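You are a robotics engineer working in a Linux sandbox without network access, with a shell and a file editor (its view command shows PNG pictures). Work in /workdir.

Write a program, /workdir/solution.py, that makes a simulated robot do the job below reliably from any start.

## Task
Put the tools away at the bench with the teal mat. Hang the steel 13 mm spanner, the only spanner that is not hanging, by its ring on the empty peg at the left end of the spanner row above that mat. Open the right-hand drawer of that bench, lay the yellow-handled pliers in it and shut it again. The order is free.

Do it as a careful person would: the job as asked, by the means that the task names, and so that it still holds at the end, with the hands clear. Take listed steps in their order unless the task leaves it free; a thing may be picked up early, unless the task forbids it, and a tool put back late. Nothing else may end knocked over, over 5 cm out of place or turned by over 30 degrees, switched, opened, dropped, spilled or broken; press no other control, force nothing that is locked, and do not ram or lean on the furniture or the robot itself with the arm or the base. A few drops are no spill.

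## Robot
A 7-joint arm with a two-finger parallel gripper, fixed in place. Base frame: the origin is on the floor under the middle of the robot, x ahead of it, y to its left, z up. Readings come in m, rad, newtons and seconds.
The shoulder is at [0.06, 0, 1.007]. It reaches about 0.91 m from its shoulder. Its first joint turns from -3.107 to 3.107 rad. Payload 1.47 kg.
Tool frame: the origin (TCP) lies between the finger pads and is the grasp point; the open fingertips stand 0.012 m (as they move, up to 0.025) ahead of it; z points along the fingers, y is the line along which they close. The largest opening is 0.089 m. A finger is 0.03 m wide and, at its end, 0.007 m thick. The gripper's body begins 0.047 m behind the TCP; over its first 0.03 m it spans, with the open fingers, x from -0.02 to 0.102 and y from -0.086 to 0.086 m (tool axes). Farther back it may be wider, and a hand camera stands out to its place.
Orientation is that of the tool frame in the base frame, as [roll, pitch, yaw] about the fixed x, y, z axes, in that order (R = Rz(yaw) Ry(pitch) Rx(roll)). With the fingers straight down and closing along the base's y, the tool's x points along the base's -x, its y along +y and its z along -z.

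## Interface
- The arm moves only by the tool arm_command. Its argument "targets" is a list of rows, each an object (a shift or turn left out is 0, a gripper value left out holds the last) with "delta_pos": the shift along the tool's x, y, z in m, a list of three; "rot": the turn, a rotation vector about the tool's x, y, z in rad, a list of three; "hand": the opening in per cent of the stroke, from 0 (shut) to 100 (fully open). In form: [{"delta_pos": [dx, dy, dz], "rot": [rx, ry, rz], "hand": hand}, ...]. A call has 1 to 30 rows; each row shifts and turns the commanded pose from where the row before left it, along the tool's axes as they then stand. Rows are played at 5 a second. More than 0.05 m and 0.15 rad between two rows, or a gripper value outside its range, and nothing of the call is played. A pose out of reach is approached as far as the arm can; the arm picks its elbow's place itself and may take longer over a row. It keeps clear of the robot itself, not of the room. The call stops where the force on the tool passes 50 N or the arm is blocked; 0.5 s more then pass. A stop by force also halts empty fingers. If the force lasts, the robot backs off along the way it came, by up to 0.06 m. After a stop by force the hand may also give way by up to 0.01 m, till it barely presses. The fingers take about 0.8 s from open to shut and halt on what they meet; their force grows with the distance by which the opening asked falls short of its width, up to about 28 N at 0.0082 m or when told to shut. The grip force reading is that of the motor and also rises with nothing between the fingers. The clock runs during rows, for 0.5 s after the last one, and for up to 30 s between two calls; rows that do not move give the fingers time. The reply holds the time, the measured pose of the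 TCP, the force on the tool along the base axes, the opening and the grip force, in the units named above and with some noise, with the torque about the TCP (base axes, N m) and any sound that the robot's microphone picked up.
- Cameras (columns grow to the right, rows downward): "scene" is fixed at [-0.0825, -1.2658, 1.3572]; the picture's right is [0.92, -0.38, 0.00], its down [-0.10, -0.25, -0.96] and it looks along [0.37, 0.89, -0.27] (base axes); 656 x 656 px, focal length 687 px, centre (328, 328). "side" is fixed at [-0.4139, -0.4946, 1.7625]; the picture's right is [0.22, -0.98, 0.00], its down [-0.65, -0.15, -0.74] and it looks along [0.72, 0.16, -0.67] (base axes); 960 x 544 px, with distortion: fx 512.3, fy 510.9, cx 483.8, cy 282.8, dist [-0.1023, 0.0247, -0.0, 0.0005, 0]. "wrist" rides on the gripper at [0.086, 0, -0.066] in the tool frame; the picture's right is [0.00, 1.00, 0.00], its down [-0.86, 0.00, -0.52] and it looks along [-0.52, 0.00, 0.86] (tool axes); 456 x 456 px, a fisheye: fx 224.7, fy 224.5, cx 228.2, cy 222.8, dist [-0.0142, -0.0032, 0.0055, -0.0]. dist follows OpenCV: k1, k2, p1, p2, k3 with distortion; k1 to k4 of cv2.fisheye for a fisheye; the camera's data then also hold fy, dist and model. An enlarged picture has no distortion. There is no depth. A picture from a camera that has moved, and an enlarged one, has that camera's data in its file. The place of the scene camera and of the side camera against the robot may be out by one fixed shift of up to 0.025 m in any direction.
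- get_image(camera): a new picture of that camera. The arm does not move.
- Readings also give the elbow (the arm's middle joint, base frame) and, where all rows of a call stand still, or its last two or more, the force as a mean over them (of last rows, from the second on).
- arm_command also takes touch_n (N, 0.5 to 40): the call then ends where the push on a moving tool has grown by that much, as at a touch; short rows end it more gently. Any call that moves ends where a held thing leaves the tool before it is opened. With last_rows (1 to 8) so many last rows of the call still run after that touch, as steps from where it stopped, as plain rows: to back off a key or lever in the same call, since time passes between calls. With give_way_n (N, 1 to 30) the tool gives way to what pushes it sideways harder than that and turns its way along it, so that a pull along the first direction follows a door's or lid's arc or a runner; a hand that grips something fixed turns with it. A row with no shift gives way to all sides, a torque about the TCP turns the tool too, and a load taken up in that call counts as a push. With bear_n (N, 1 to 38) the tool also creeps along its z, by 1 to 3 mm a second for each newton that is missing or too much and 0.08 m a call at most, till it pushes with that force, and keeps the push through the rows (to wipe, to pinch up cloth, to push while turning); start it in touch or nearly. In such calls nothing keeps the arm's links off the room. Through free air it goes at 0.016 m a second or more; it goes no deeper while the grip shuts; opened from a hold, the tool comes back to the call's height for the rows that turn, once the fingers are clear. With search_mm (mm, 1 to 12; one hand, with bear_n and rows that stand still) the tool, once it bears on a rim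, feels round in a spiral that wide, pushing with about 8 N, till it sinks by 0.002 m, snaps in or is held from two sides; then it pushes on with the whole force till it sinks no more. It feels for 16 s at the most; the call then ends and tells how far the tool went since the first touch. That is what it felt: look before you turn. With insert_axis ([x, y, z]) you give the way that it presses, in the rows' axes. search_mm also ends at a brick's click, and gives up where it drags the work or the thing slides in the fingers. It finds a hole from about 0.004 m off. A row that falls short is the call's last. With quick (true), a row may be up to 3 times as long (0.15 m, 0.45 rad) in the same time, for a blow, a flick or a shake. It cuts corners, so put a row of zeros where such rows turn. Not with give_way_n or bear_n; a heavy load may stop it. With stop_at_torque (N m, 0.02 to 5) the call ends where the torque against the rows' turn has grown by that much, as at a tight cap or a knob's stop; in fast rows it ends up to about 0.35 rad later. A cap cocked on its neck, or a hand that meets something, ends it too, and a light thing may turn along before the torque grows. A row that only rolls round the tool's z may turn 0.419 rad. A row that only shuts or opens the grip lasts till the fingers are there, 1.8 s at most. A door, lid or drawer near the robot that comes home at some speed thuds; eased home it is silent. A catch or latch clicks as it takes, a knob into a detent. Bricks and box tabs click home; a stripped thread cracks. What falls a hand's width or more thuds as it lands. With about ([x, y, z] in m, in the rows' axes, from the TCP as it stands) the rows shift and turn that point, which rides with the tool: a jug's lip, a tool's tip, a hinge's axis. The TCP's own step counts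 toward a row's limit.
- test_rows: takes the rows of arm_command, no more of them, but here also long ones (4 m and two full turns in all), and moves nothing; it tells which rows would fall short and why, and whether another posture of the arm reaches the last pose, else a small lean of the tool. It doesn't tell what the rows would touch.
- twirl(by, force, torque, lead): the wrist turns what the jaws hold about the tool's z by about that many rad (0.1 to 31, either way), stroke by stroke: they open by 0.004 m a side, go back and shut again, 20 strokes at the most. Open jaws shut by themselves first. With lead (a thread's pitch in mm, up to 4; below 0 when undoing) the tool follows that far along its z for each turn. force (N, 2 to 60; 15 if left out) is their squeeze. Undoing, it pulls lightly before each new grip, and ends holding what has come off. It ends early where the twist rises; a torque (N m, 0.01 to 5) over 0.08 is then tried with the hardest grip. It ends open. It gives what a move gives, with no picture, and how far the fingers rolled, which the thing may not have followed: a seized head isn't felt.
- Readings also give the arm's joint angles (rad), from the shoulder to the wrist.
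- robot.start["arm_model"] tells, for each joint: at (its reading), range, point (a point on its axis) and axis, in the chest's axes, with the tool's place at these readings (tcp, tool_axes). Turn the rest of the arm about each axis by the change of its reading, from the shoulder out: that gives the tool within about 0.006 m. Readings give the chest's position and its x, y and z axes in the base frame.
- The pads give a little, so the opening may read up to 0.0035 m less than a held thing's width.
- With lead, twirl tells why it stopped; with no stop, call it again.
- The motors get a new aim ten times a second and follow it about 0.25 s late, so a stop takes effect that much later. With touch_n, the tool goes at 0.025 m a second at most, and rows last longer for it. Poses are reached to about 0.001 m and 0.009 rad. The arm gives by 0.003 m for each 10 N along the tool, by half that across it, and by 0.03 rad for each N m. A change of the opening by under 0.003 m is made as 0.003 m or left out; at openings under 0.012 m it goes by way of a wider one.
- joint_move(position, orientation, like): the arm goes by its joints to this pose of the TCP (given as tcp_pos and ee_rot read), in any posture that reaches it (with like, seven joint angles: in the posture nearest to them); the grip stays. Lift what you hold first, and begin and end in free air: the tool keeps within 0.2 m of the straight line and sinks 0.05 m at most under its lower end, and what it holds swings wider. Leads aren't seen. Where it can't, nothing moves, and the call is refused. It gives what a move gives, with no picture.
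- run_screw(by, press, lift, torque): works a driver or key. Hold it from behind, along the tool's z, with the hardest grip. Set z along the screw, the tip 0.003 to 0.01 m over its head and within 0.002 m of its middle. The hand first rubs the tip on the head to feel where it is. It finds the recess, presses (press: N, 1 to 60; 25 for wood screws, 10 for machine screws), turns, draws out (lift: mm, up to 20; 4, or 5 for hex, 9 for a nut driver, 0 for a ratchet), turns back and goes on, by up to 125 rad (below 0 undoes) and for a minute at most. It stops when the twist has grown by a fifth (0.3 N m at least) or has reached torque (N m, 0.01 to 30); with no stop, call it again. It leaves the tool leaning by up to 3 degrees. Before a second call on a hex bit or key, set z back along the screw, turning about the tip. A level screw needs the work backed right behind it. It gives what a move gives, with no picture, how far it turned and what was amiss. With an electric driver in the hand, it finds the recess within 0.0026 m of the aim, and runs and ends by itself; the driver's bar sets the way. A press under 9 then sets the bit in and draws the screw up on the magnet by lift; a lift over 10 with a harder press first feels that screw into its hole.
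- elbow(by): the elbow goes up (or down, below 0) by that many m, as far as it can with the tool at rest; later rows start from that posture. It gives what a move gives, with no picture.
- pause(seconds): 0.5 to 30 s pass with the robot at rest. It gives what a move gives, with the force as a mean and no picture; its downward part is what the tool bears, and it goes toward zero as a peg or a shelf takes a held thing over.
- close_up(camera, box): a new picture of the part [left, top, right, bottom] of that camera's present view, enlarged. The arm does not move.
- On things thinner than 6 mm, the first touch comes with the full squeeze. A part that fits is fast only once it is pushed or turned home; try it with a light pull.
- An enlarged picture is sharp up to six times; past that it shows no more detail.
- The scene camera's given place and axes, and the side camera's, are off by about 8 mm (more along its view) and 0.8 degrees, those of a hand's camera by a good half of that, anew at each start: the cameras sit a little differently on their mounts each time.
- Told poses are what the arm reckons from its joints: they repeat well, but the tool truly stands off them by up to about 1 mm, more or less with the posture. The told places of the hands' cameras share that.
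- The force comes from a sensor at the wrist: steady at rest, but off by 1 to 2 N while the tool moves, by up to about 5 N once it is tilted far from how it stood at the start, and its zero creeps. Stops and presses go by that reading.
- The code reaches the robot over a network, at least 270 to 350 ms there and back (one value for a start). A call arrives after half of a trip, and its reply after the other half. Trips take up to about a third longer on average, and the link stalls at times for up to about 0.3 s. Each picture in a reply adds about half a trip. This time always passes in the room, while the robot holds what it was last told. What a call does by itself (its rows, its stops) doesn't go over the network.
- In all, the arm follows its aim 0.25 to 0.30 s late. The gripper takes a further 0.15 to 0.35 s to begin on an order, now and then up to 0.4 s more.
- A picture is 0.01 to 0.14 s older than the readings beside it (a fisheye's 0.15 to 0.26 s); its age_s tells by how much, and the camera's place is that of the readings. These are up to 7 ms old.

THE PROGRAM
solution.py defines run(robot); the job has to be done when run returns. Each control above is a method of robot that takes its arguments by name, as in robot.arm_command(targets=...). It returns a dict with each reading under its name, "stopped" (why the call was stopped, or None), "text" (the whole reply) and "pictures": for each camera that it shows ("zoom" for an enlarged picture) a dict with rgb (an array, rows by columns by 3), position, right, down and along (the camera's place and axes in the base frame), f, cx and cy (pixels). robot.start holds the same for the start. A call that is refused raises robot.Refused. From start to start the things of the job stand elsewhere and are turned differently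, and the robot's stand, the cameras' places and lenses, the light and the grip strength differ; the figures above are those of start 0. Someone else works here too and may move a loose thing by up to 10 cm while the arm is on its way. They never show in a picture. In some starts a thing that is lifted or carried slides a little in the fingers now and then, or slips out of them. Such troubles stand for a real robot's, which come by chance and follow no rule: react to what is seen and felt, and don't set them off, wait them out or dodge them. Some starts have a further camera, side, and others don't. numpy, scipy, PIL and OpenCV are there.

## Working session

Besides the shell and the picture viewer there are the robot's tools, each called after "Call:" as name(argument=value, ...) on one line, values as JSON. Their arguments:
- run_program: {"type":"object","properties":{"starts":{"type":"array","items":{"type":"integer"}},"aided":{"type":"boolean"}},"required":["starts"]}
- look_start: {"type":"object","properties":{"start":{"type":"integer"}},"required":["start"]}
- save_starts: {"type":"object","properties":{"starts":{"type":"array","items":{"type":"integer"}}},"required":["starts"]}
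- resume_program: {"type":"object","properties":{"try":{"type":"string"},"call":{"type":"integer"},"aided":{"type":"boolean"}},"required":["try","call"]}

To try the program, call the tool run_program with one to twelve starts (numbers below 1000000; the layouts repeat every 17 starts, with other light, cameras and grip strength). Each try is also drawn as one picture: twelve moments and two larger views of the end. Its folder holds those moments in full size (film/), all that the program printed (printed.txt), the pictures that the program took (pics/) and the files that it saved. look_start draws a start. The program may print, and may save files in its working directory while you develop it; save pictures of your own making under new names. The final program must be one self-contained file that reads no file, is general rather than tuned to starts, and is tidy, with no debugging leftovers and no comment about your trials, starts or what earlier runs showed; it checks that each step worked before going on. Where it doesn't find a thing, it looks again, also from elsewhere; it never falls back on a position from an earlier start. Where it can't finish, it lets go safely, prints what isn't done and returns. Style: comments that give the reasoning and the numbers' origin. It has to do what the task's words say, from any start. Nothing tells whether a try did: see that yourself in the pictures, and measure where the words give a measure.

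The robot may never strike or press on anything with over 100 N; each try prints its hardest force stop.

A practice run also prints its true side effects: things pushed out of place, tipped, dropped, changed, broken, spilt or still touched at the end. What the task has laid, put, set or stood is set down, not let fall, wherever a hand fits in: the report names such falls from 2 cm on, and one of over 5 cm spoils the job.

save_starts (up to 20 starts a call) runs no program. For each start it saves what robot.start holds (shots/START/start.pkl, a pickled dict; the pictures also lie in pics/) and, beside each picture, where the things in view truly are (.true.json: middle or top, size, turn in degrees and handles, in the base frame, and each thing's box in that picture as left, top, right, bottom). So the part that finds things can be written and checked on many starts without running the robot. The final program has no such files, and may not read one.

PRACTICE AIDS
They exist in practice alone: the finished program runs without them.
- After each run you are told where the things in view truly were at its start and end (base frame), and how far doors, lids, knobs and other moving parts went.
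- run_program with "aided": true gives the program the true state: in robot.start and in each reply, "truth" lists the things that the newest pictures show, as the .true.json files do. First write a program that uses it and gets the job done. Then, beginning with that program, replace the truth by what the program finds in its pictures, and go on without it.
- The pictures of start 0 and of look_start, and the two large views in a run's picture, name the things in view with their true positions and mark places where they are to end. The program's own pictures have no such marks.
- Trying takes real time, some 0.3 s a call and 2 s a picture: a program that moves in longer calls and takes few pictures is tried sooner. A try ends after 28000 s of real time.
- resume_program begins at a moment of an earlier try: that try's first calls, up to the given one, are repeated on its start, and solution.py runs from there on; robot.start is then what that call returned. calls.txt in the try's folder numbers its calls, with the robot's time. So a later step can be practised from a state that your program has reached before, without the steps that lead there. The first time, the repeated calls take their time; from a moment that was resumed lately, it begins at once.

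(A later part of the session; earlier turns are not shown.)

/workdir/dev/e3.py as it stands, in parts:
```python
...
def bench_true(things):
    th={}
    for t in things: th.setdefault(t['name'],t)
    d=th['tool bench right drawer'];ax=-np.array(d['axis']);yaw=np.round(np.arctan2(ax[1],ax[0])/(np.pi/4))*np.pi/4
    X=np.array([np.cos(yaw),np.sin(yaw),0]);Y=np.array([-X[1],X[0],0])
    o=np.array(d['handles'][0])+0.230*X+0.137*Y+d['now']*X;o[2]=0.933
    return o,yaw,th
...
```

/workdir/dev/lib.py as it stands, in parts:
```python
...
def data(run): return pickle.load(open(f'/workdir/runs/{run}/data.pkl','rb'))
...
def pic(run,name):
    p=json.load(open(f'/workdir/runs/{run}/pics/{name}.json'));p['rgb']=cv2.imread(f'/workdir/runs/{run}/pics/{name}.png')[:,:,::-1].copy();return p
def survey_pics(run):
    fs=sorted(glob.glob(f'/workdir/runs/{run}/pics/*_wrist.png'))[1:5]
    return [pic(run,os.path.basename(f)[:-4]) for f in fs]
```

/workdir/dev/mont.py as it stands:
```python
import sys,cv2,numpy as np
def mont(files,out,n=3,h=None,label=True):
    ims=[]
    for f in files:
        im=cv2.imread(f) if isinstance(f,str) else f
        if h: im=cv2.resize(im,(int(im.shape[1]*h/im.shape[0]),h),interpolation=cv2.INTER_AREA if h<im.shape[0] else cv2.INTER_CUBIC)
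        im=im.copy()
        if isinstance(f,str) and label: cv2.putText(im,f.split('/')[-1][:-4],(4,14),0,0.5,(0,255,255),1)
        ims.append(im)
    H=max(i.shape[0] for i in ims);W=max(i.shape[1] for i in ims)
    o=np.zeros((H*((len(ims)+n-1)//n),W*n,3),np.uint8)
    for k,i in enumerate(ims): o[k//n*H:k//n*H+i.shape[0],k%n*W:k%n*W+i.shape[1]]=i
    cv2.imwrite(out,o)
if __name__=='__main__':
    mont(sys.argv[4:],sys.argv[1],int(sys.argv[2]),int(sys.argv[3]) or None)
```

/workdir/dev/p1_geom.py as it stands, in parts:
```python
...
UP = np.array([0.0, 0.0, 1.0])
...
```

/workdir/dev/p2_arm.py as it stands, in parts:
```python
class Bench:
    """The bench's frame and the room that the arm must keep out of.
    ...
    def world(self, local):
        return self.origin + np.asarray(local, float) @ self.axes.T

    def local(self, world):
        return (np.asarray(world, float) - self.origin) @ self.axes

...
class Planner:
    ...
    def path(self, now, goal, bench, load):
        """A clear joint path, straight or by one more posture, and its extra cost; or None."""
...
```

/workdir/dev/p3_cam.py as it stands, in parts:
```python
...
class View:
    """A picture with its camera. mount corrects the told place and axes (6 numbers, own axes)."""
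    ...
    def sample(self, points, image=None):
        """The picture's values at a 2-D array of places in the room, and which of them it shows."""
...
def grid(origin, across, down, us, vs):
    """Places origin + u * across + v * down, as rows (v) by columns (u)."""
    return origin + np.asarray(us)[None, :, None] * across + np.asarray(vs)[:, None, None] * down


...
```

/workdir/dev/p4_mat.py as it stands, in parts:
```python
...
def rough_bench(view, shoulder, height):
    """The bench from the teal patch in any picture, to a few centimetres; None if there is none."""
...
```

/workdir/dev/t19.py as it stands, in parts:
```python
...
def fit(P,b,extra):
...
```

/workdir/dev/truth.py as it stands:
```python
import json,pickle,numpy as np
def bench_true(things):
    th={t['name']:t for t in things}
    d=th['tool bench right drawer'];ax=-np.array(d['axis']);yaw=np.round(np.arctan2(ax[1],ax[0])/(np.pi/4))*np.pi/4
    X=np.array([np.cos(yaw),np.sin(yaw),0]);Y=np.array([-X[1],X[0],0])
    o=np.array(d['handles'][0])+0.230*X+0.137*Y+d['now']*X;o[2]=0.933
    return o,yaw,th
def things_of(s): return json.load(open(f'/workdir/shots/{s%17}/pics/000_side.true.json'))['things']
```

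```bash
cd /workdir/dev; cat > t20.py <<'E'
from t19 import *
for run in ['008_start29','007_start19','007_start26']:
    P=survey_pics(run)
    b=rough_bench(View(P[0]),sh,0.93)
    o,yaw,_=bench_true(things_of(int(run.split('start')[1])))
    print([p['age_s'] for p in P])
    for k in range(4):
        f,e,r=fit(P[:k]+P[k+1:],b,np.array([1,0,0,0])>0)
        print(run[4:],k,'%4.0f'%f.cost,f.x[:3]-o,'%.4f'%((f.x[3]-yaw+np.pi)%(2*np.pi)-np.pi),f.x[4:11])
    f,e,r=fit(P,b,np.array([1,0,0,0])>0)
    for ee,rr in zip(e,r):
        for a in (0,1):
            for s in (-1,1):
                print('   ',a,s,np.round(rr[(ee[:,2]==a)&(ee[:,3]==s)][::2]*0.6,1))
        print()
    break
E
python3 t20.py
```

```text
[0.213, 0.218, 0.208, 0.213]
start29 0   73 [0.0011 0.0014 0.0008] 0.0018 [-0.0026  0.0041  0.0037  0.0021 -0.0024  0.0023 -0.0069]
start29 1  103 [-0.0002  0.0044 -0.0019] -0.0066 [-0.0024 -0.0003  0.0106 -0.0014 -0.0045  0.0122 -0.0186]
start29 2  132 [-0.0006  0.003  -0.0025] -0.0072 [-0.0018  0.0025  0.0102  0.003  -0.006   0.0119 -0.015 ]
start29 3  136 [ 0.0014  0.0028 -0.0019] 0.0067 [-0.0033  0.0031  0.0108  0.0038  0.0005 -0.0005 -0.0185]
    0 -1 [-1.1 -1.  -0.9 -0.7 -0.3 -0.4 -0.   0.2 -0.1 -0.4 -0.4  0.1  0.2]
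    0 1 [ 1.4  0.8  0.4  0.3 -0.8 -0.5 -0.8 -0.4 -1.  -0.8 -1.6 -1.5 -1.5]
    1 -1 [-1.1 -1.1 -1.3 -1.2 -1.  -1.1 -0.9 -0.8 -0.7 -0.4 -0.4 -0.3 -0.2]
    1 1 [-2.1 -1.8 -1.6 -1.7 -1.4 -0.9 -1.4 -1.3 -0.5  0.  -0.3 -0.6 -0.4]

    0 -1 [ 0.5  0.7  0.3 -0.4  0.2 -0.3  0.3  0.3  0.8  0.6  1.2  0.6  1. ]
    0 1 [-1.7 -1.6 -1.2 -1.3 -1.3 -1.3 -1.5 -1.2 -1.4 -0.6  0.8  0.5  1.2]
    1 -1 [-0.2  0.  -0.3 -0.5 -0.3  0.  -0.  -0.1  0.5 -0.   0.3  0.6  0.5]
    1 1 [-0.5 -0.5 -0.5 -0.4 -0.4 -0.3 -0.2 -0.2 -0.1 -0.2 -0.3 -0.1  0.2]

    0 -1 [-0.1 -0.3 -0.5 -0.1 -0.5 -0.5 -0.3 -0.3 -0.2  0.   0.3  0.6]
    0 1 [1.  0.4 0.6 0.6 1.2 1.3 1.1 1.2 1.3 2.  1.8 1.9 2.6]
    1 -1 [-1.  -0.4 -0.   0.6  0.3 -0.3  0.9  0.3  0.4  0.9  1.6  1.7  2.1]
    1 1 []

    0 -1 [0.9 0.8 0.8 0.7 0.7 0.5 0.6 0.2 0.5 0.5 0.4 0.5 0.7]
    0 1 [ 0.7  0.6  0.7  0.4 -0.2 -0.1 -0.2 -0.   0.4  0.5  0.2  0.7  0.7]
    1 -1 [-0.6 -0.2 -0.4 -0.2 -0.3 -0.3 -0.3  0.2  0.3  0.3  0.6  0.7  1.1]
    1 1 [ 0.7  0.2  0.2 -0.2  0.3  0.4  0.8  0.8  0.1  1.   1.4  1.5  1.5]
```

```bash
cd /workdir/dev; cat > t20.py <<'E'
from lib import *
for run in sorted(os.listdir('../runs'))[7:]:
    zs=sorted(glob.glob(f'/workdir/runs/{run}/pics/*_zoom.json'))[:5]
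    out=[]
    for z in zs:
        n=int(os.path.basename(z)[:3])
        ws=[w for w in sorted(glob.glob(f'/workdir/runs/{run}/pics/*_wrist.json')) if int(os.path.basename(w)[:3])<n]
        a=View(pic(run,os.path.basename(ws[-1])[:-5]));b=View(pic(run,os.path.basename(z)[:-5]))
        sp=np.linspace(-0.1,0.1,200)*0.15
        G=grid(b.position+0.15*b.axes[:,2],b.axes[:,0],b.axes[:,1],sp,sp)
        ia,ib=[cv2.GaussianBlur(v.sample(G)[0].astype(np.float32).mean(-1),(0,0),s) for v,s in ((a,2),(b,4))]
        w=np.eye(2,3,dtype=np.float32)
        try: _,w=cv2.findTransformECC(ia,ib,w,cv2.MOTION_TRANSLATION)
        except Exception: w[:]=np.nan
        out.append('%.1f|%.1f,%.1f'%(np.linalg.norm(a.position-b.position)*1000,w[0,2],w[1,2]))
    print(run,out)
E
python3 t20.py
```

```text
006_start0 ['0.1|nan,nan', '0.1|nan,nan', '0.1|nan,nan', '0.0|nan,nan', '0.2|nan,nan']
007_start18 ['0.0|nan,nan', '0.2|nan,nan', '0.1|nan,nan', '0.0|nan,nan', '0.1|nan,nan']
007_start19 ['0.0|nan,nan', '0.2|nan,nan', '0.1|nan,nan', '0.0|nan,nan', '0.2|nan,nan']
007_start20 ['0.1|nan,nan', '0.1|nan,nan', '0.1|nan,nan', '0.1|nan,nan', '0.0|nan,nan']
007_start22 ['0.1|nan,nan', '0.1|nan,nan', '0.1|nan,nan', '0.1|nan,nan', '0.2|nan,nan']
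007_start25 ['0.0|nan,nan', '0.1|nan,nan', '0.1|nan,nan', '0.0|nan,nan', '0.2|nan,nan']
007_start26 ['0.1|nan,nan', '0.1|nan,nan', '0.0|nan,nan']
008_start21 ['0.3|nan,nan', '0.2|nan,nan', '0.2|nan,nan', '0.3|nan,nan', '0.1|nan,nan']
008_start22 ['0.1|nan,nan', '0.1|0.0,0.0', '0.1|nan,nan', '0.1|nan,nan', '0.0|nan,nan']
008_start25 ['0.2|nan,nan', '0.1|nan,nan', '0.1|nan,nan', '0.2|0.0,0.0', '0.1|nan,nan']
008_start26 ['0.2|nan,nan', '0.1|nan,nan', '0.1|nan,nan', '1.0|nan,nan', '0.1|nan,nan']
008_start27 ['0.2|nan,nan', '0.1|0.0,0.0', '0.2|nan,nan', '0.1|nan,nan', '0.1|nan,nan']
008_start29 ['0.4|nan,nan', '0.1|nan,nan', '0.2|nan,nan', '0.1|nan,nan', '0.1|0.0,0.0']
```

```bash
cd /workdir; sed -n 38,80p runs/008_start29/calls.txt; python3 dev/mont.py viz/m.png 4 400 runs/008_start29/pics/{025_zoom,028_zoom,032_zoom,063_zoom,066_zoom,075_zoom,074_wrist,088_wrist,102_wrist,105_zoom,109_zoom,108_wrist}.png
```

```text
38 61.3 s get_image
39 63.3 s pause
40 67.1 s arm_command
41 68.4 s arm_command
42 70.0 s arm_command
43 71.9 s arm_command
44 73.9 s arm_command
45 75.2 s pause
46 77.5 s joint_move
47 79.7 s joint_move
48 81.4 s joint_move
49 81.7 s get_image
50 82.2 s close_up
51 84.1 s arm_command
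52 84.4 s get_image
53 84.9 s close_up
54 86.6 s arm_command
55 88.5 s arm_command
56 90.6 s arm_command
57 93.1 s arm_command
58 94.4 s arm_command
59 94.7 s get_image
60 95.2 s close_up
61 96.9 s arm_command
62 98.8 s arm_command
63 101.3 s arm_command
64 107.2 s arm_command
65 108.5 s arm_command
66 110.4 s arm_command
67 113.5 s arm_command
68 115.5 s arm_command
69 117.0 s joint_move
70 117.3 s get_image
71 118.9 s joint_move
72 119.2 s get_image
73 120.6 s pause
74 121.9 s arm_command
75 123.2 s joint_move
76 123.5 s get_image
77 125.1 s joint_move
78 125.4 s get_image
79 127.1 s joint_move
80 127.4 s get_image
```

View /workdir/viz/m.png

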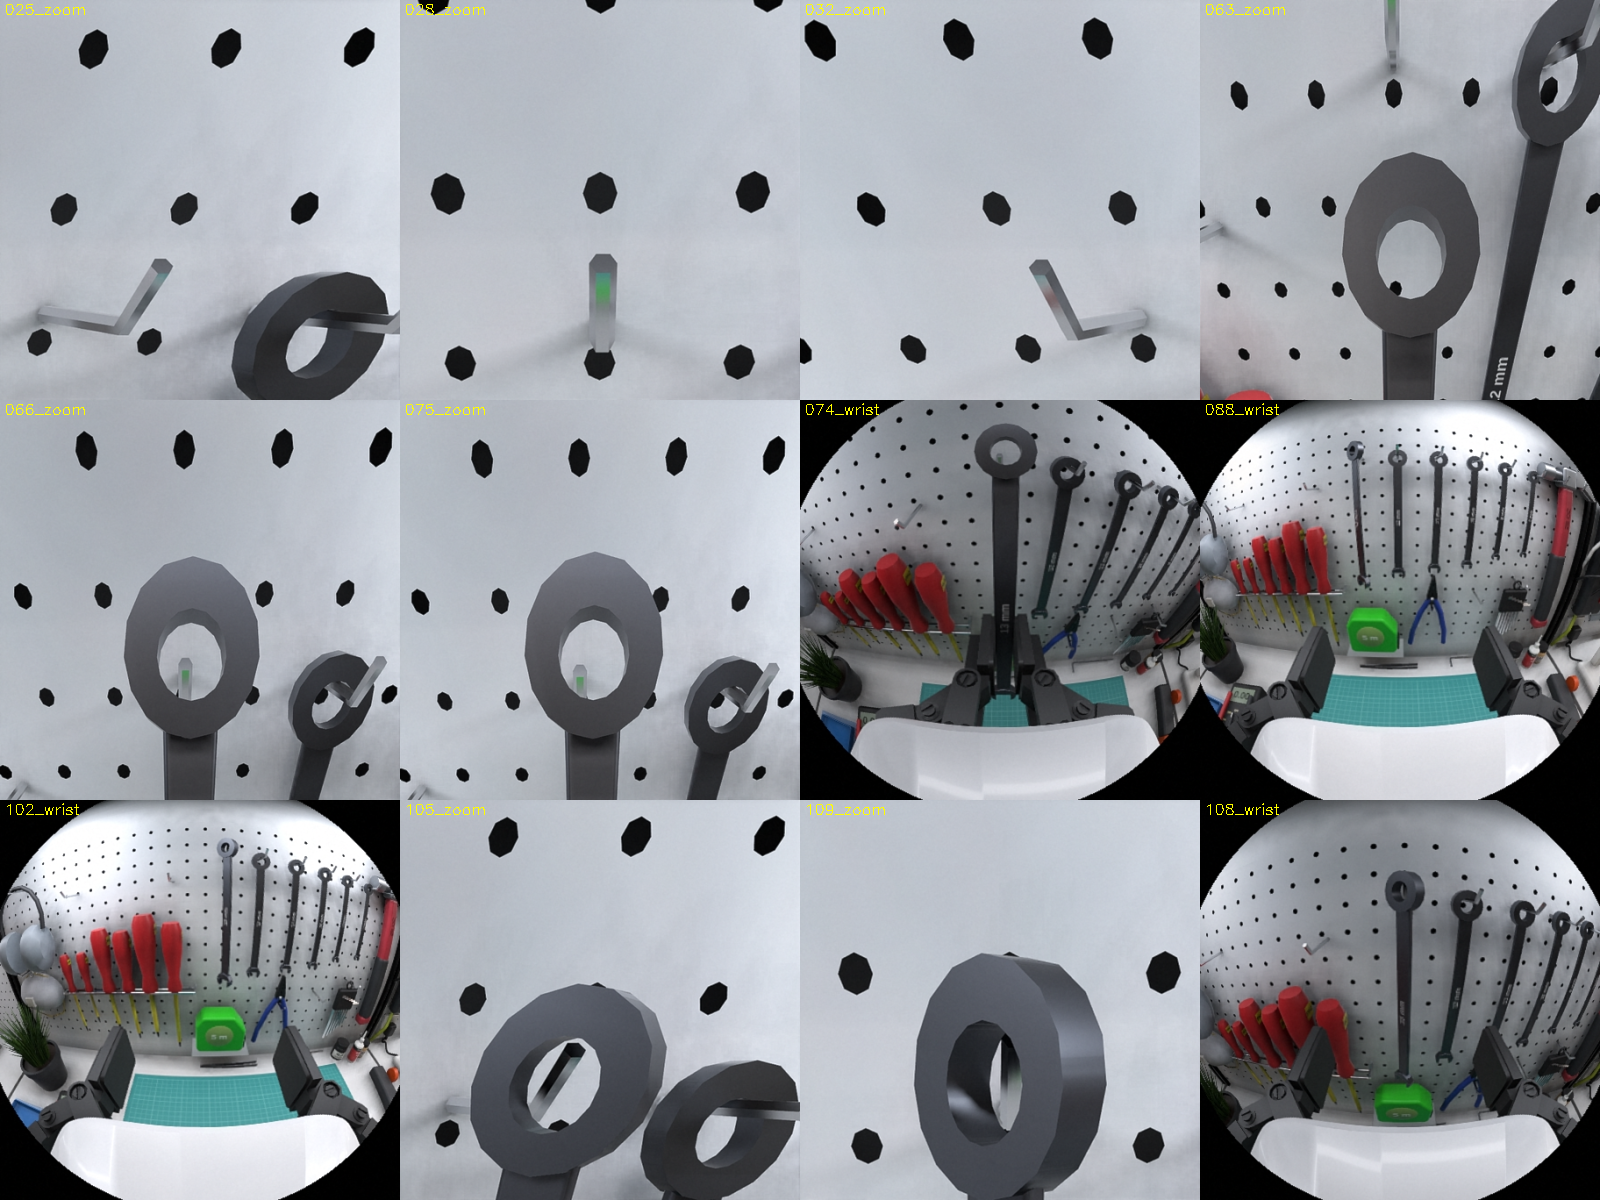

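```bash
cd /workdir/dev; cat > t21.py <<'E'
from lib import *
from mont import mont
import re
ims=[]
for run in sys.argv[1:]:
    try: d=data(run)
    except Exception: continue
    o,yaw,mount=d['bench'];B=Bench(o,yaw)
    tips=[np.array(l[l.index('[')+1:l.index(']')].split(),float) for l in open(f'../runs/{run}/log.txt') if l.startswith('tip')]
    for p,pos,rot,pinch,ring in d.get('rings',[]):
        v=View(p,mount);tip=B.world(tips[0])
        rel=B.local(pos+rot@ring)-tips[0]
        if rel[0]<-0.04: continue
        sp=np.arange(-0.02,0.02,0.0001)
        im,_=v.sample(grid(tip,-B.left,-UP,sp,sp));im=im.copy()
        cv2.drawMarker(im,(200,200),(255,0,0),0,20)
        cv2.putText(im,run+str(np.round(rel*1000,1)),(2,14),0,0.5,(255,0,0))
        ims.append(im[:,:,::-1])
mont(ims,'/workdir/viz/m.png',4)
E
python3 t21.py $(ls ../runs | tail -13)
```

```text
Traceback (most recent call last):
  File "/workdir/dev/t21.py", line 9, in <module>
    tips=[np.array(l[l.index('[')+1:l.index(']')].split(),float) for l in open(f'../runs/{run}/log.txt') if l.startswith('tip')]
                                                                          ~~~~^^^^^^^^^^^^^^^^^^^^^^^^^^
FileNotFoundError: [Errno 2] No such file or directory: '../runs/006_start0/log.txt'
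```

View /workdir/viz/m.png

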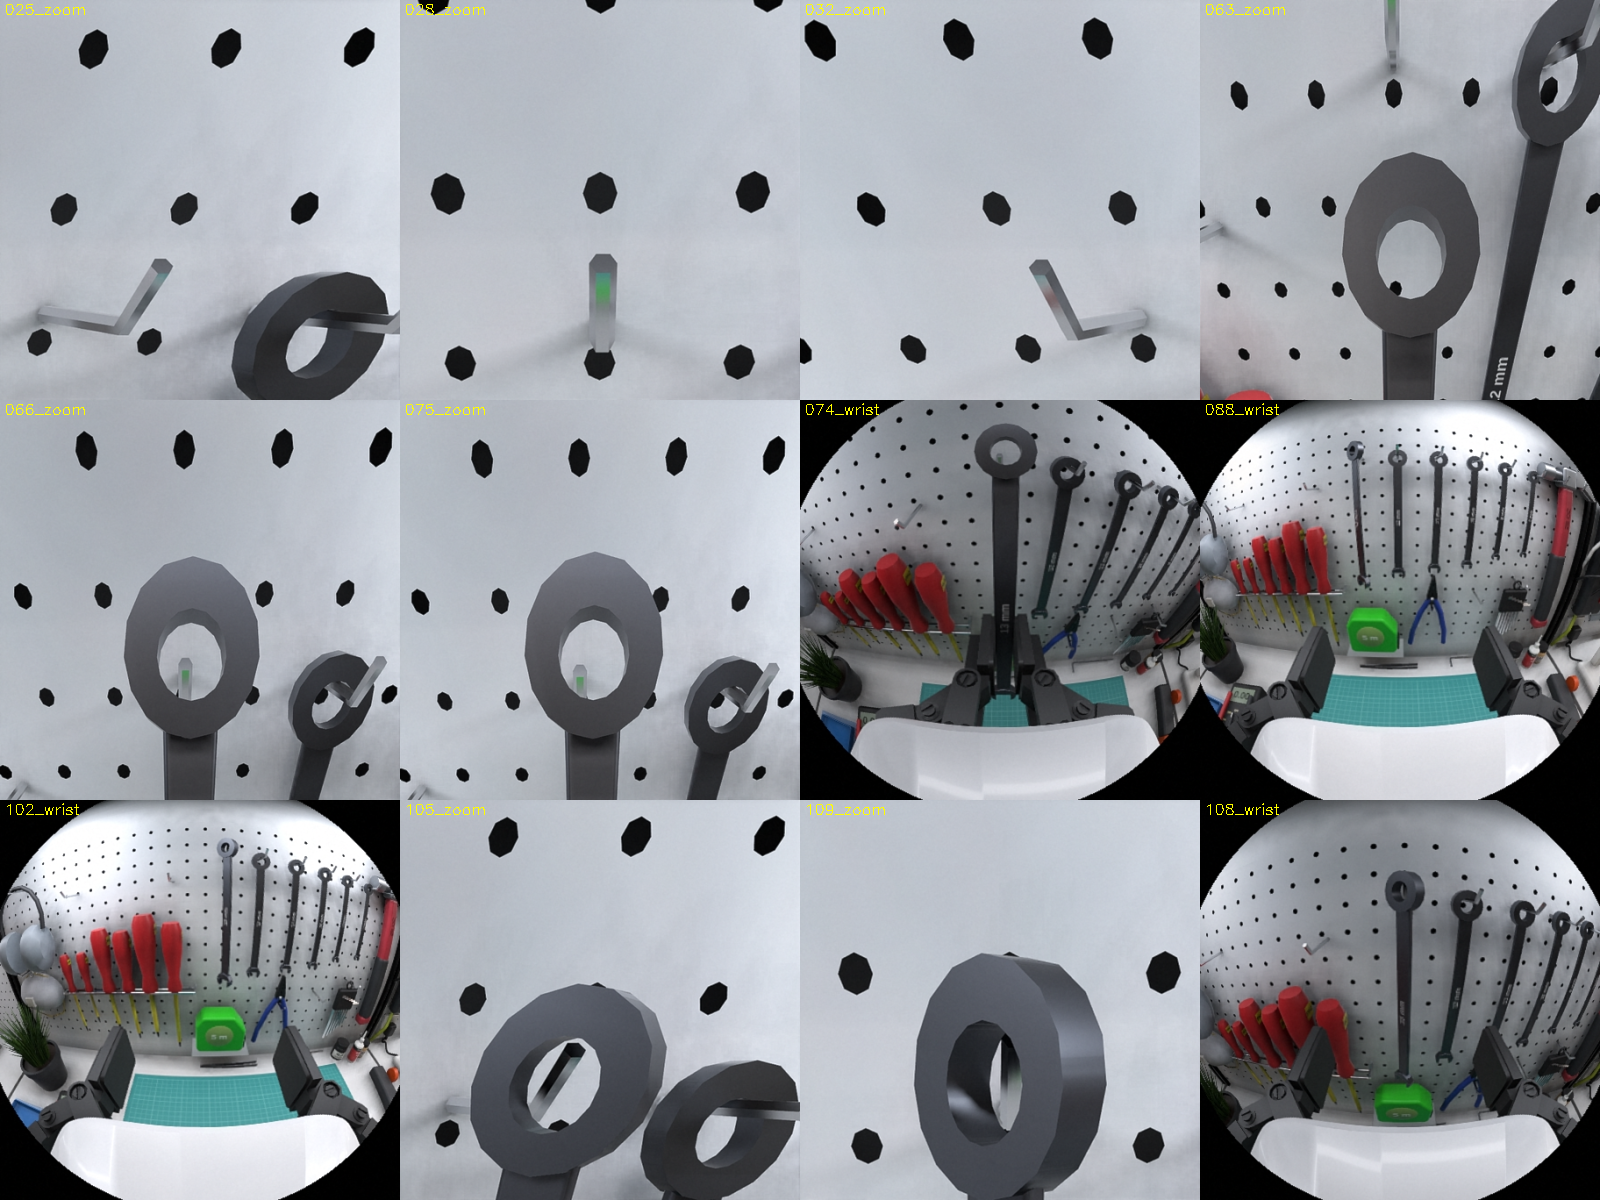

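```bash
cd /workdir/dev; python3 t21.py $(ls ../runs | tail -12)
```

```text
Traceback (most recent call last):
  File "/workdir/dev/t21.py", line 10, in <module>
    for p,pos,rot,pinch,ring in d.get('rings',[]):
        ^^^^^^^^^^^^^^^^^^^^
ValueError: too many values to unpack (expected 5)
```

View /workdir/viz/m.png

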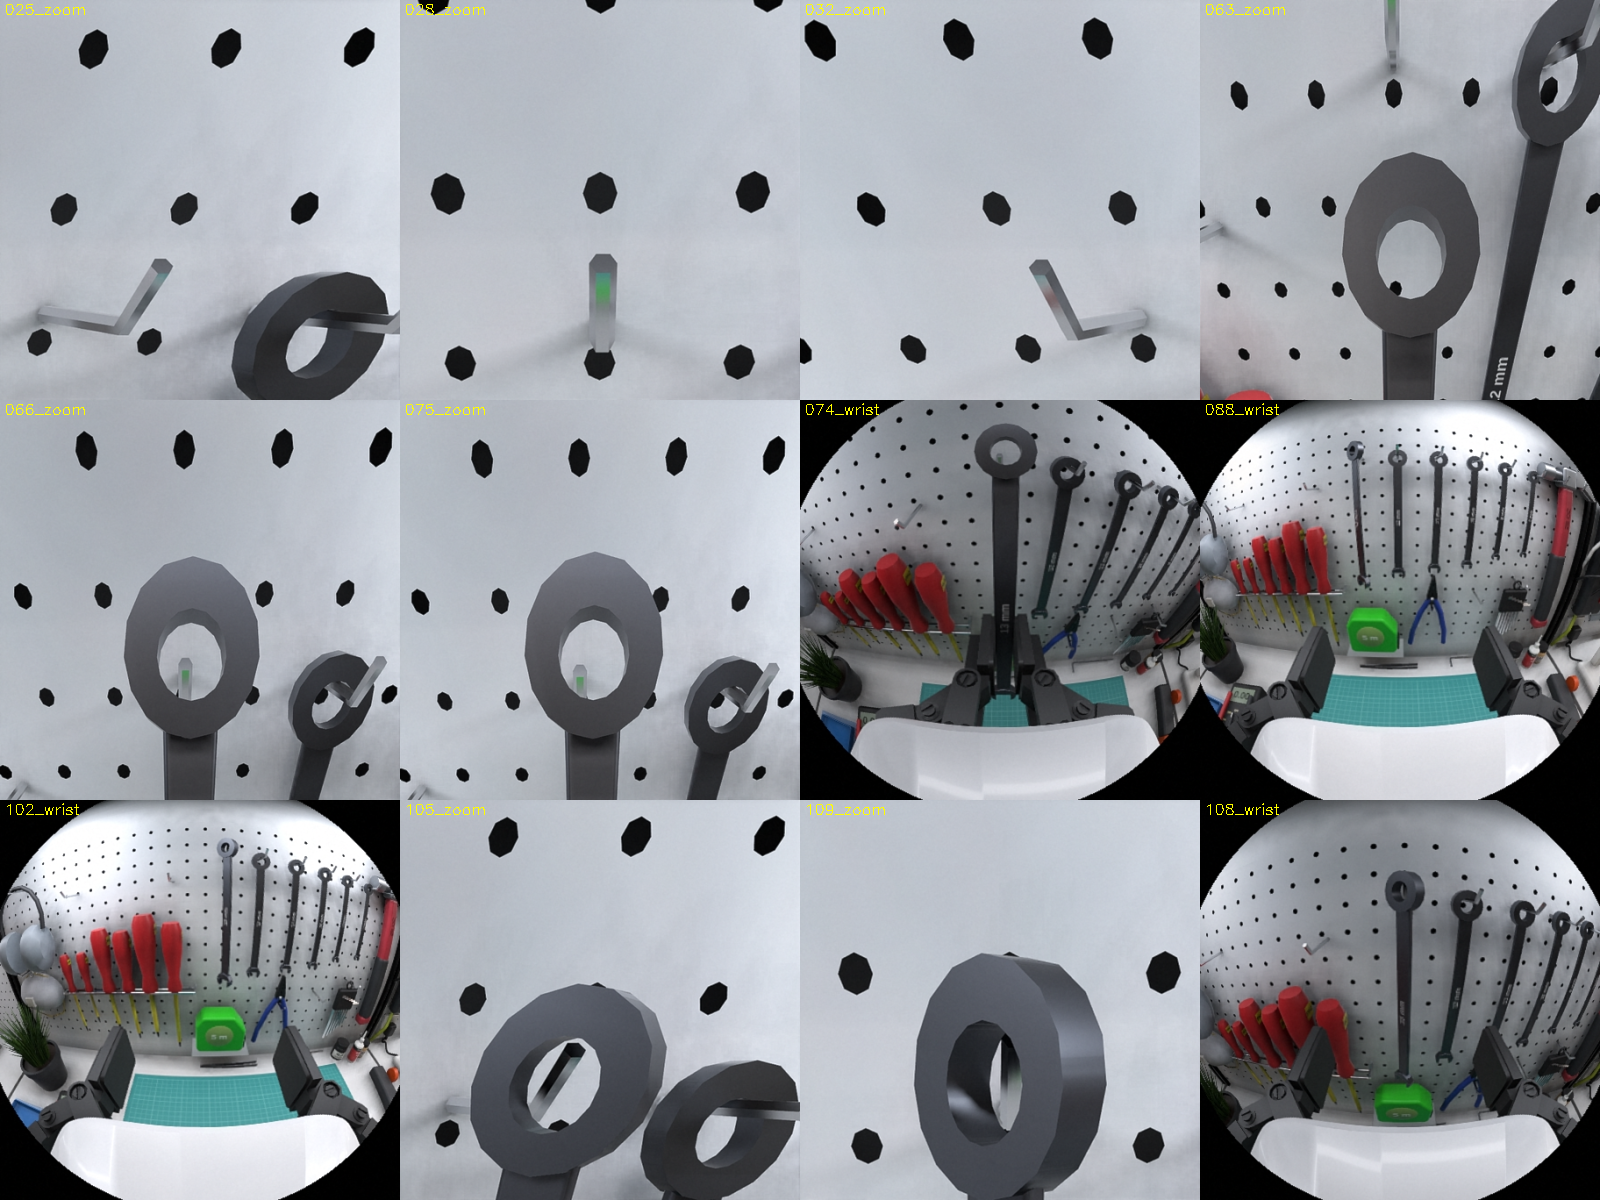

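```bash
cd /workdir/dev; rm ../viz/m.png; sed -i "s/for p,pos,rot,pinch,ring in d.get('rings',\[\]):/for e in d.get('rings',[]):\n        p,pos,rot=e[:3];ring=e[4] if len(e)==5 else e[3]/" t21.py; python3 - <<'E'
from lib import *
print(data('007_start18')['rings'][0][3:])
E
python3 t21.py $(ls ../runs | tail -12); ls ../viz/m.png
```

```text
(array([[-0.0025,  1.    ,  0.0018],
       [ 0.3408, -0.0009,  0.9401],
       [ 0.9401,  0.0029, -0.3408]]), array([-0.   ,  0.   ,  0.021]), array([0.1  , 0.   , 0.021]))Traceback (most recent call last):
  File "/workdir/dev/t21.py", line 13, in <module>
    rel=B.local(pos+rot@ring)-tips[0]
                ~~~^~~~~~~~~
ValueError: operands could not be broadcast together with shapes (6,) (3,) 
ls: cannot access '../viz/m.png': No such file or directory
```

```bash
cd /workdir/dev; sed -i "s/p,pos,rot=e\[:3\];ring=e\[4\] if len(e)==5 else e\[3\]/p,pos,rot,ring=e[0],e[-4],e[-3],e[-1]/" t21.py; python3 t21.py $(ls ../runs | tail -12); ls ../viz/m.png
```

```text
../viz/m.png
```

View /workdir/viz/m.png

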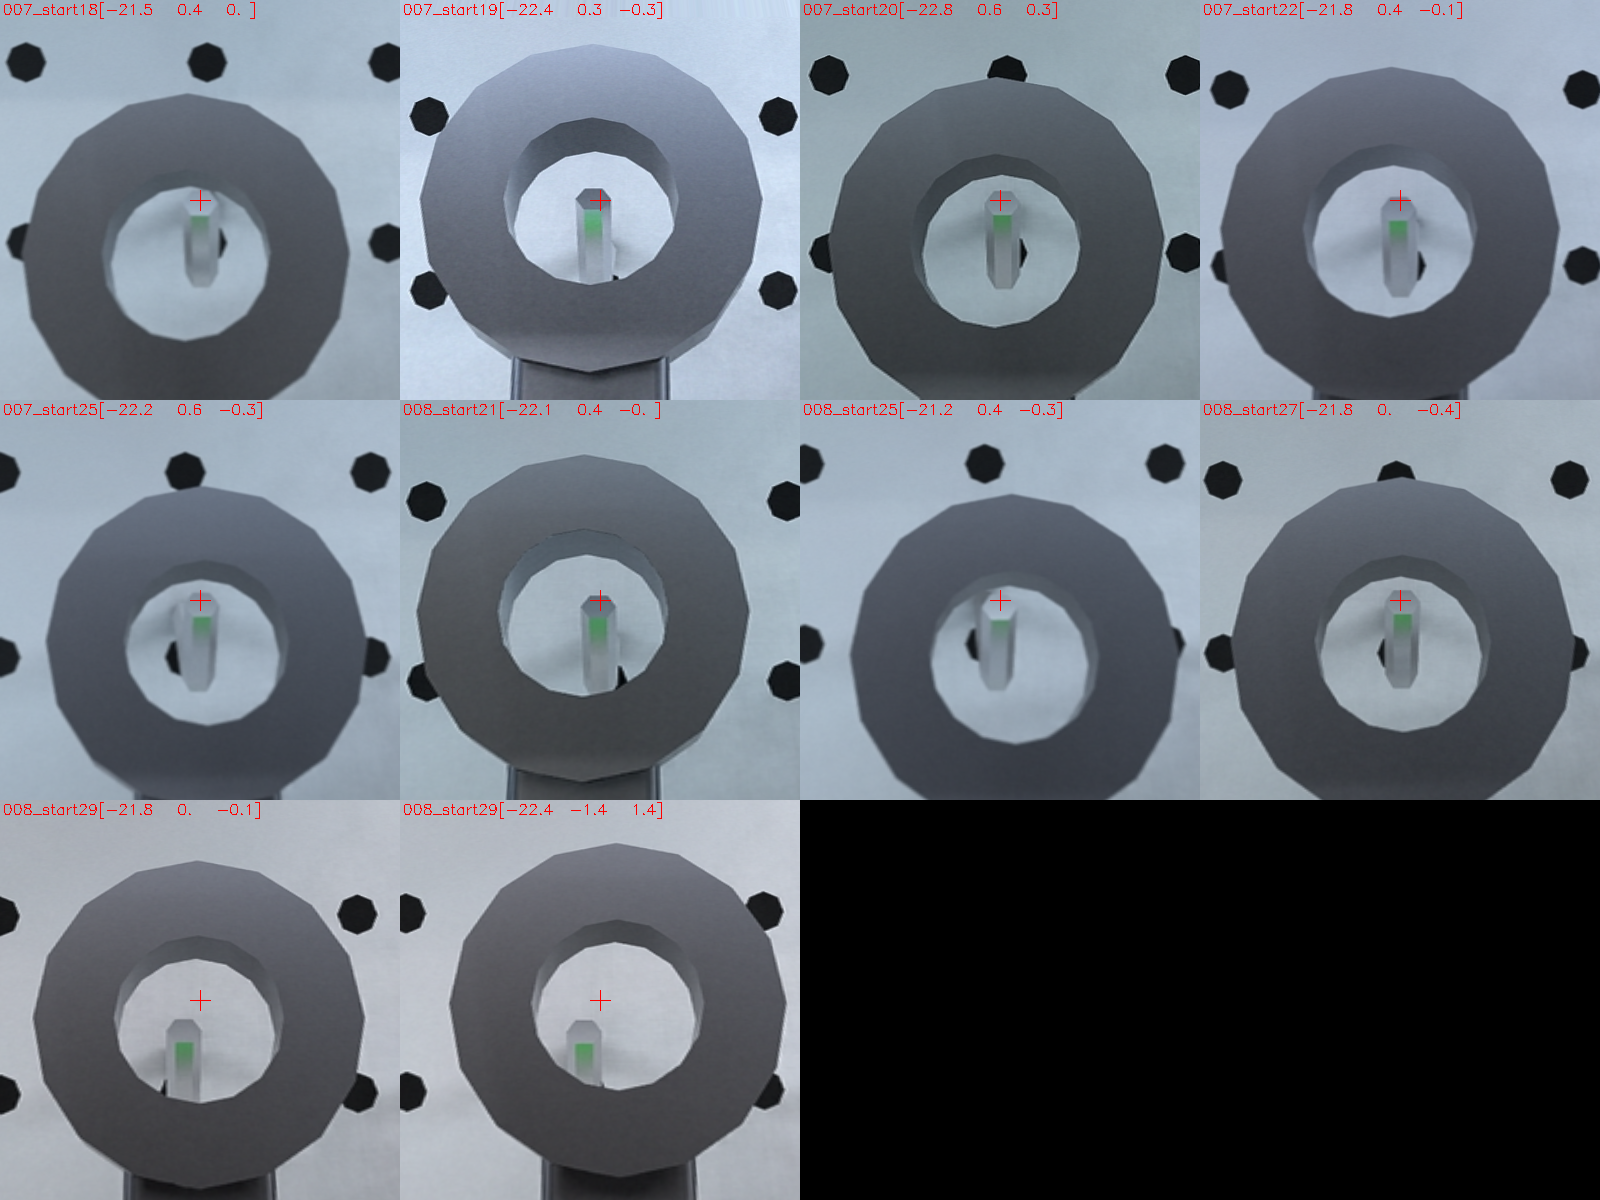

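```bash
cd /workdir; for s in 21 22 26; do echo == $s; sed -n 1,22p runs/008_start$s/log.txt | cut -c1-150; sed -n 40,56p runs/008_start$s/calls.txt | tr '\n' ';'; echo; cat runs/008_start$s/printed.txt | cut -c1-200 | head -5; done
```

```text
== 21
tip [0.1616 0.0555 0.3846] [0.1632 0.0561 0.3854]
  match spanner [ -0.0256   0.0795 182.7311   0.7784]
spanner grasp (-0.015, 0, 0) (0, 0)
  match spanner [ -0.0253   0.0806 182.8452   0.7786]
  match spanner [ -0.0259   0.0804 182.7381   0.7045]
touched 0.0008365082227420606
gripped 0.0121
lifted 0.0121 [-0.05 -0.13 -0.64] [-0.63   0.164  0.129  1.62  -0.019  1.361  2.59 ]
stow spanner: a move by the joints ended early (the held thing left the tool; the commanded pose is now the measured one)
tip [0.1612 0.0555 0.3846] [0.1632 0.0569 0.3856]
  match spanner [  0.0533   0.0533 283.2681   0.7473]
spanner grasp (-0.015, 0, 0) (0, 0)
  match spanner [  0.053    0.0536 282.9863   0.825 ]
  match spanner [  0.0527   0.0536 283.0142   0.741 ]
touched 0.0010365082227420386
gripped 0.0121
lifted 0.0121 [ 0.07 -0.03 -0.38] [-0.541  0.387  0.079  1.312 -0.031  1.442  0.878]
  ring (0.807398, 0.9000000000000001) 0.3940964411293769 [-0.1643 -0.0002]
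ring moved [-0.0015  0.0005  0.0068] [-0.069   0.      0.9976]
  ring (0.78313166, 1.0000000000000002) 0.35774590859945304 [-0.0428  0.0375]
ring moved [ 0.0001 -0.0003 -0.0006] [-0.0632 -0.      0.998 ]
threaded 4 [ 0.7 -5.3  0.2]
40 66.4 s arm_command;41 67.6 s arm_command;42 69.3 s arm_command;43 71.1 s arm_command;44 73.0 s arm_command;45 74.3 s pause;46 78.2 s joint_move;47 79.5 s pause;48 81.7 s arm_command;49 85.5 s joint_move;50 85.8 s get_image;51 87.4 s joint_move;52 87.7 s get_image;53 90.2 s joint_move;54 90.5 s get_image;55 93.5 s arm_command;56 93.8 s get_image;
stow spanner: a move by the joints ended early (the held thing left the tool; the commanded pose is now the measured one)
Done: the spanner hangs on its peg and the pliers lie in the shut drawer.
== 22
tip [0.1608 0.0556 0.3835] [0.1632 0.0576 0.3845]
  match spanner [ -0.0367   0.0432 132.5567   0.8086]
spanner grasp (-0.015, 0, 0) (-5, 0)
  match spanner [ -0.0349   0.0431 132.3468   0.8094]
  match spanner [ -0.0346   0.0438 132.5109   0.7565]
touched 0.0003688462636824985
gripped 0.012
lifted 0.012 [-0.17  0.15 -1.14] [ 0.967  0.618  0.391  1.011 -0.265  1.478 -2.585]
stow spanner: a move by the joints ended early (the held thing left the tool; the commanded pose is now the measured one)
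tip [0.161  0.0555 0.3837] [0.161  0.0569 0.3845]
  match spanner [ 0.0999  0.1248 80.8736  0.6095]
  match spanner [  0.2037   0.2785 269.9983   0.3108]
  match spanner [ 0.1002  0.1252 81.0932  0.606 ]
  match spanner [  0.2037   0.2804 269.9985   0.317 ]
  match spanner [ 0.1006  0.1256 81.0687  0.6134]
  match spanner [  0.2037   0.2801 270.0014   0.3151]
  match spanner [ 0.1001  0.1253 81.063   0.6082]
  match spanner [  0.2037   0.2801 269.9997   0.3146]
  match spanner [ 0.1003  0.1258 81.0135  0.6064]
  match spanner [  0.2037   0.28   269.9988   0.3164]
  match spanner [ 0.0999  0.1253 81.1483  0.6094]
  match spanner [  0.2037   0.2799 269.9975   0.3158]
40 68.1 s arm_command;41 70.0 s arm_command;42 71.9 s arm_command;43 73.8 s arm_command;44 75.1 s pause;45 78.1 s joint_move;46 79.5 s pause;47 81.8 s arm_command;48 84.1 s joint_move;49 86.3 s joint_move;50 86.7 s get_image;51 88.2 s joint_move;52 88.6 s get_image;53 90.5 s joint_move;54 90.8 s get_image;55 92.9 s arm_command;56 93.3 s get_image;
stow spanner: a move by the joints ended early (the held thing left the tool; the commanded pose is now the measured one)
stow spanner: the spanner could not be picked up
stow spanner: the spanner could not be picked up
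stow spanner: the spanner could not be picked up
Not done: hanging the spanner, since the spanner could not be picked up.
== 26
tip [0.1609 0.0572 0.3829] [0.1609 0.0578 0.3835]
  match spanner [-0.1076  0.134  94.0245  0.7042]
spanner grasp (-0.015, 0, 0) (0, 0)
  match spanner [-0.1073  0.1326 93.8727  0.8106]
  match spanner [-0.1071  0.1322 93.9422  0.7395]
touched -0.0005327741622795923
gripped 0.0122
lifted 0.0122 [-0.01  0.18 -1.07] [ 1.005  0.187  0.372  1.6   -0.07   1.365 -1.817]
stow spanner: a move by the joints ended early (the held thing left the tool; the commanded pose is now the measured one)
tip [0.1604 0.0573 0.3825] [0.1588 0.0573 0.3829]
  match spanner [  0.0112  -0.0865 266.7847   0.4653]
  match spanner [  0.0116  -0.087  266.9787   0.4474]
  match spanner [-0.042  -0.3628 -0.0004  0.4571]
  match spanner [  0.0109  -0.0869 266.6752   0.4593]
stow spanner: no spanner could be seen
tip [0.161  0.0577 0.3822] [0.163  0.0583 0.3826]
  match spanner [  0.0113  -0.0861 266.918    0.465 ]
  match spanner [  0.0116  -0.0885 267.1194   0.451 ]
  match spanner [-0.0425 -0.3626 -0.0014  0.4695]
  match spanner [  0.0108  -0.0871 266.7194   0.46  ]
stow spanner: no spanner could be seen
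tip [0.1606 0.0577 0.3824] [0.161  0.0583 0.3828]
40 65.8 s arm_command;41 67.6 s arm_command;42 69.5 s arm_command;43 71.4 s arm_command;44 72.7 s pause;45 74.7 s joint_move;46 76.8 s joint_move;47 78.2 s pause;48 80.5 s arm_command;49 82.3 s joint_move;50 84.2 s joint_move;51 84.6 s get_image;52 86.2 s joint_move;53 86.5 s get_image;54 88.8 s joint_move;55 89.1 s get_image;56 91.2 s arm_command;
stow spanner: a move by the joints ended early (the held thing left the tool; the commanded pose is now the measured one)
stow spanner: no spanner could be seen
stow spanner: no spanner could be seen
stow spanner: no spanner could be seen
stow pliers: a move by the joints ended early (the held thing left the tool; the commanded pose is now the measured one)
```

```bash
cd /workdir; ls runs/008_start22/film runs/008_start22/pics | tr '\n' ' ' | cut -c1-1200; echo; ls runs/008_start26/pics | tr '\n' ' ' | cut -c1-800; python3 dev/mont.py viz/m.png 3 456 $(ls runs/008_start22/pics/*_wrist.png | sed -n '14,20p' | sed -n '1p;6p;7p') $(ls runs/008_start26/pics/*_wrist.png | sed -n '14p;19p;22p'); for s in 21 22 26; do grep -c . runs/008_start$s/calls.txt; done
```

```text
runs/008_start22/film: 00_0s.png 01_38s.png 02_67s.png 03_101s.png 04_152s.png 05_223s.png 06_278s.png 07_389s.png 08_537s.png 09_704s.png 10_783s.png 11_900s.png  runs/008_start22/pics: 000_scene.json 000_scene.png 000_side.json 000_side.png 000_wrist.json 000_wrist.png 005_wrist.json 005_wrist.png 009_wrist.json 009_wrist.png 011_wrist.json 011_wrist.png 015_wrist.json 015_wrist.png 020_wrist.json 020_wrist.png 022_wrist.json 022_wrist.png 025_wrist.json 025_wrist.png 026_zoom.json 026_zoom.png 028_wrist.json 028_wrist.png 029_zoom.json 029_zoom.png 032_wrist.json 032_wrist.png 033_zoom.json 033_zoom.png 039_wrist.json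 039_wrist.png 042_wrist.json 042_wrist.png 046_wrist.json 046_wrist.png 064_wrist.json 064_wrist.png 066_wrist.json 066_wrist.png 069_wrist.json 069_wrist.png 071_wrist.json 071_wrist.png 073_wrist.json 073_wrist.png 075_zoom.json 075_zoom.png 077_wrist.json 077_wrist.png 078_zoom.json 078_zoom.png 080_wrist.json 080_wrist.png 082_zoom.json 082_zoom.png 088_wrist.json 088_wrist.png 094_wrist.json 094_wrist.png 099_wrist.json 099_wrist.png 104_wrist.json 104_wrist.png 109_wrist.json 109_wrist.png 114_wrist.json 114_wrist.png 119_wrist.json 119_wrist.png 124_wrist.js

000_scene.json 000_scene.png 000_side.json 000_side.png 000_wrist.json 000_wrist.png 005_wrist.json 005_wrist.png 009_wrist.json 009_wrist.png 011_wrist.json 011_wrist.png 015_wrist.json 015_wrist.png 020_wrist.json 020_wrist.png 022_wrist.json 022_wrist.png 025_wrist.json 025_wrist.png 026_zoom.json 026_zoom.png 028_wrist.json 028_wrist.png 029_zoom.json 029_zoom.png 032_wrist.json 032_wrist.png 033_zoom.json 033_zoom.png 039_wrist.json 039_wrist.png 042_wrist.json 042_wrist.png 046_wrist.json 046_wrist.png 064_wrist.json 064_wrist.png 067_wrist.json 067_wrist.png 069_wrist.json 069_wrist.png 071_wrist.json 071_wrist.png 074_wrist.json 074_wrist.png 075_zoom.json 075_zoom.png 077_wrist.json 077_wrist.png 078_zoom.json 078_zoom.png 081_wrist.json 081_wrist.png 082_zoom.json 082_zoom.png 08
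157
410
229
```

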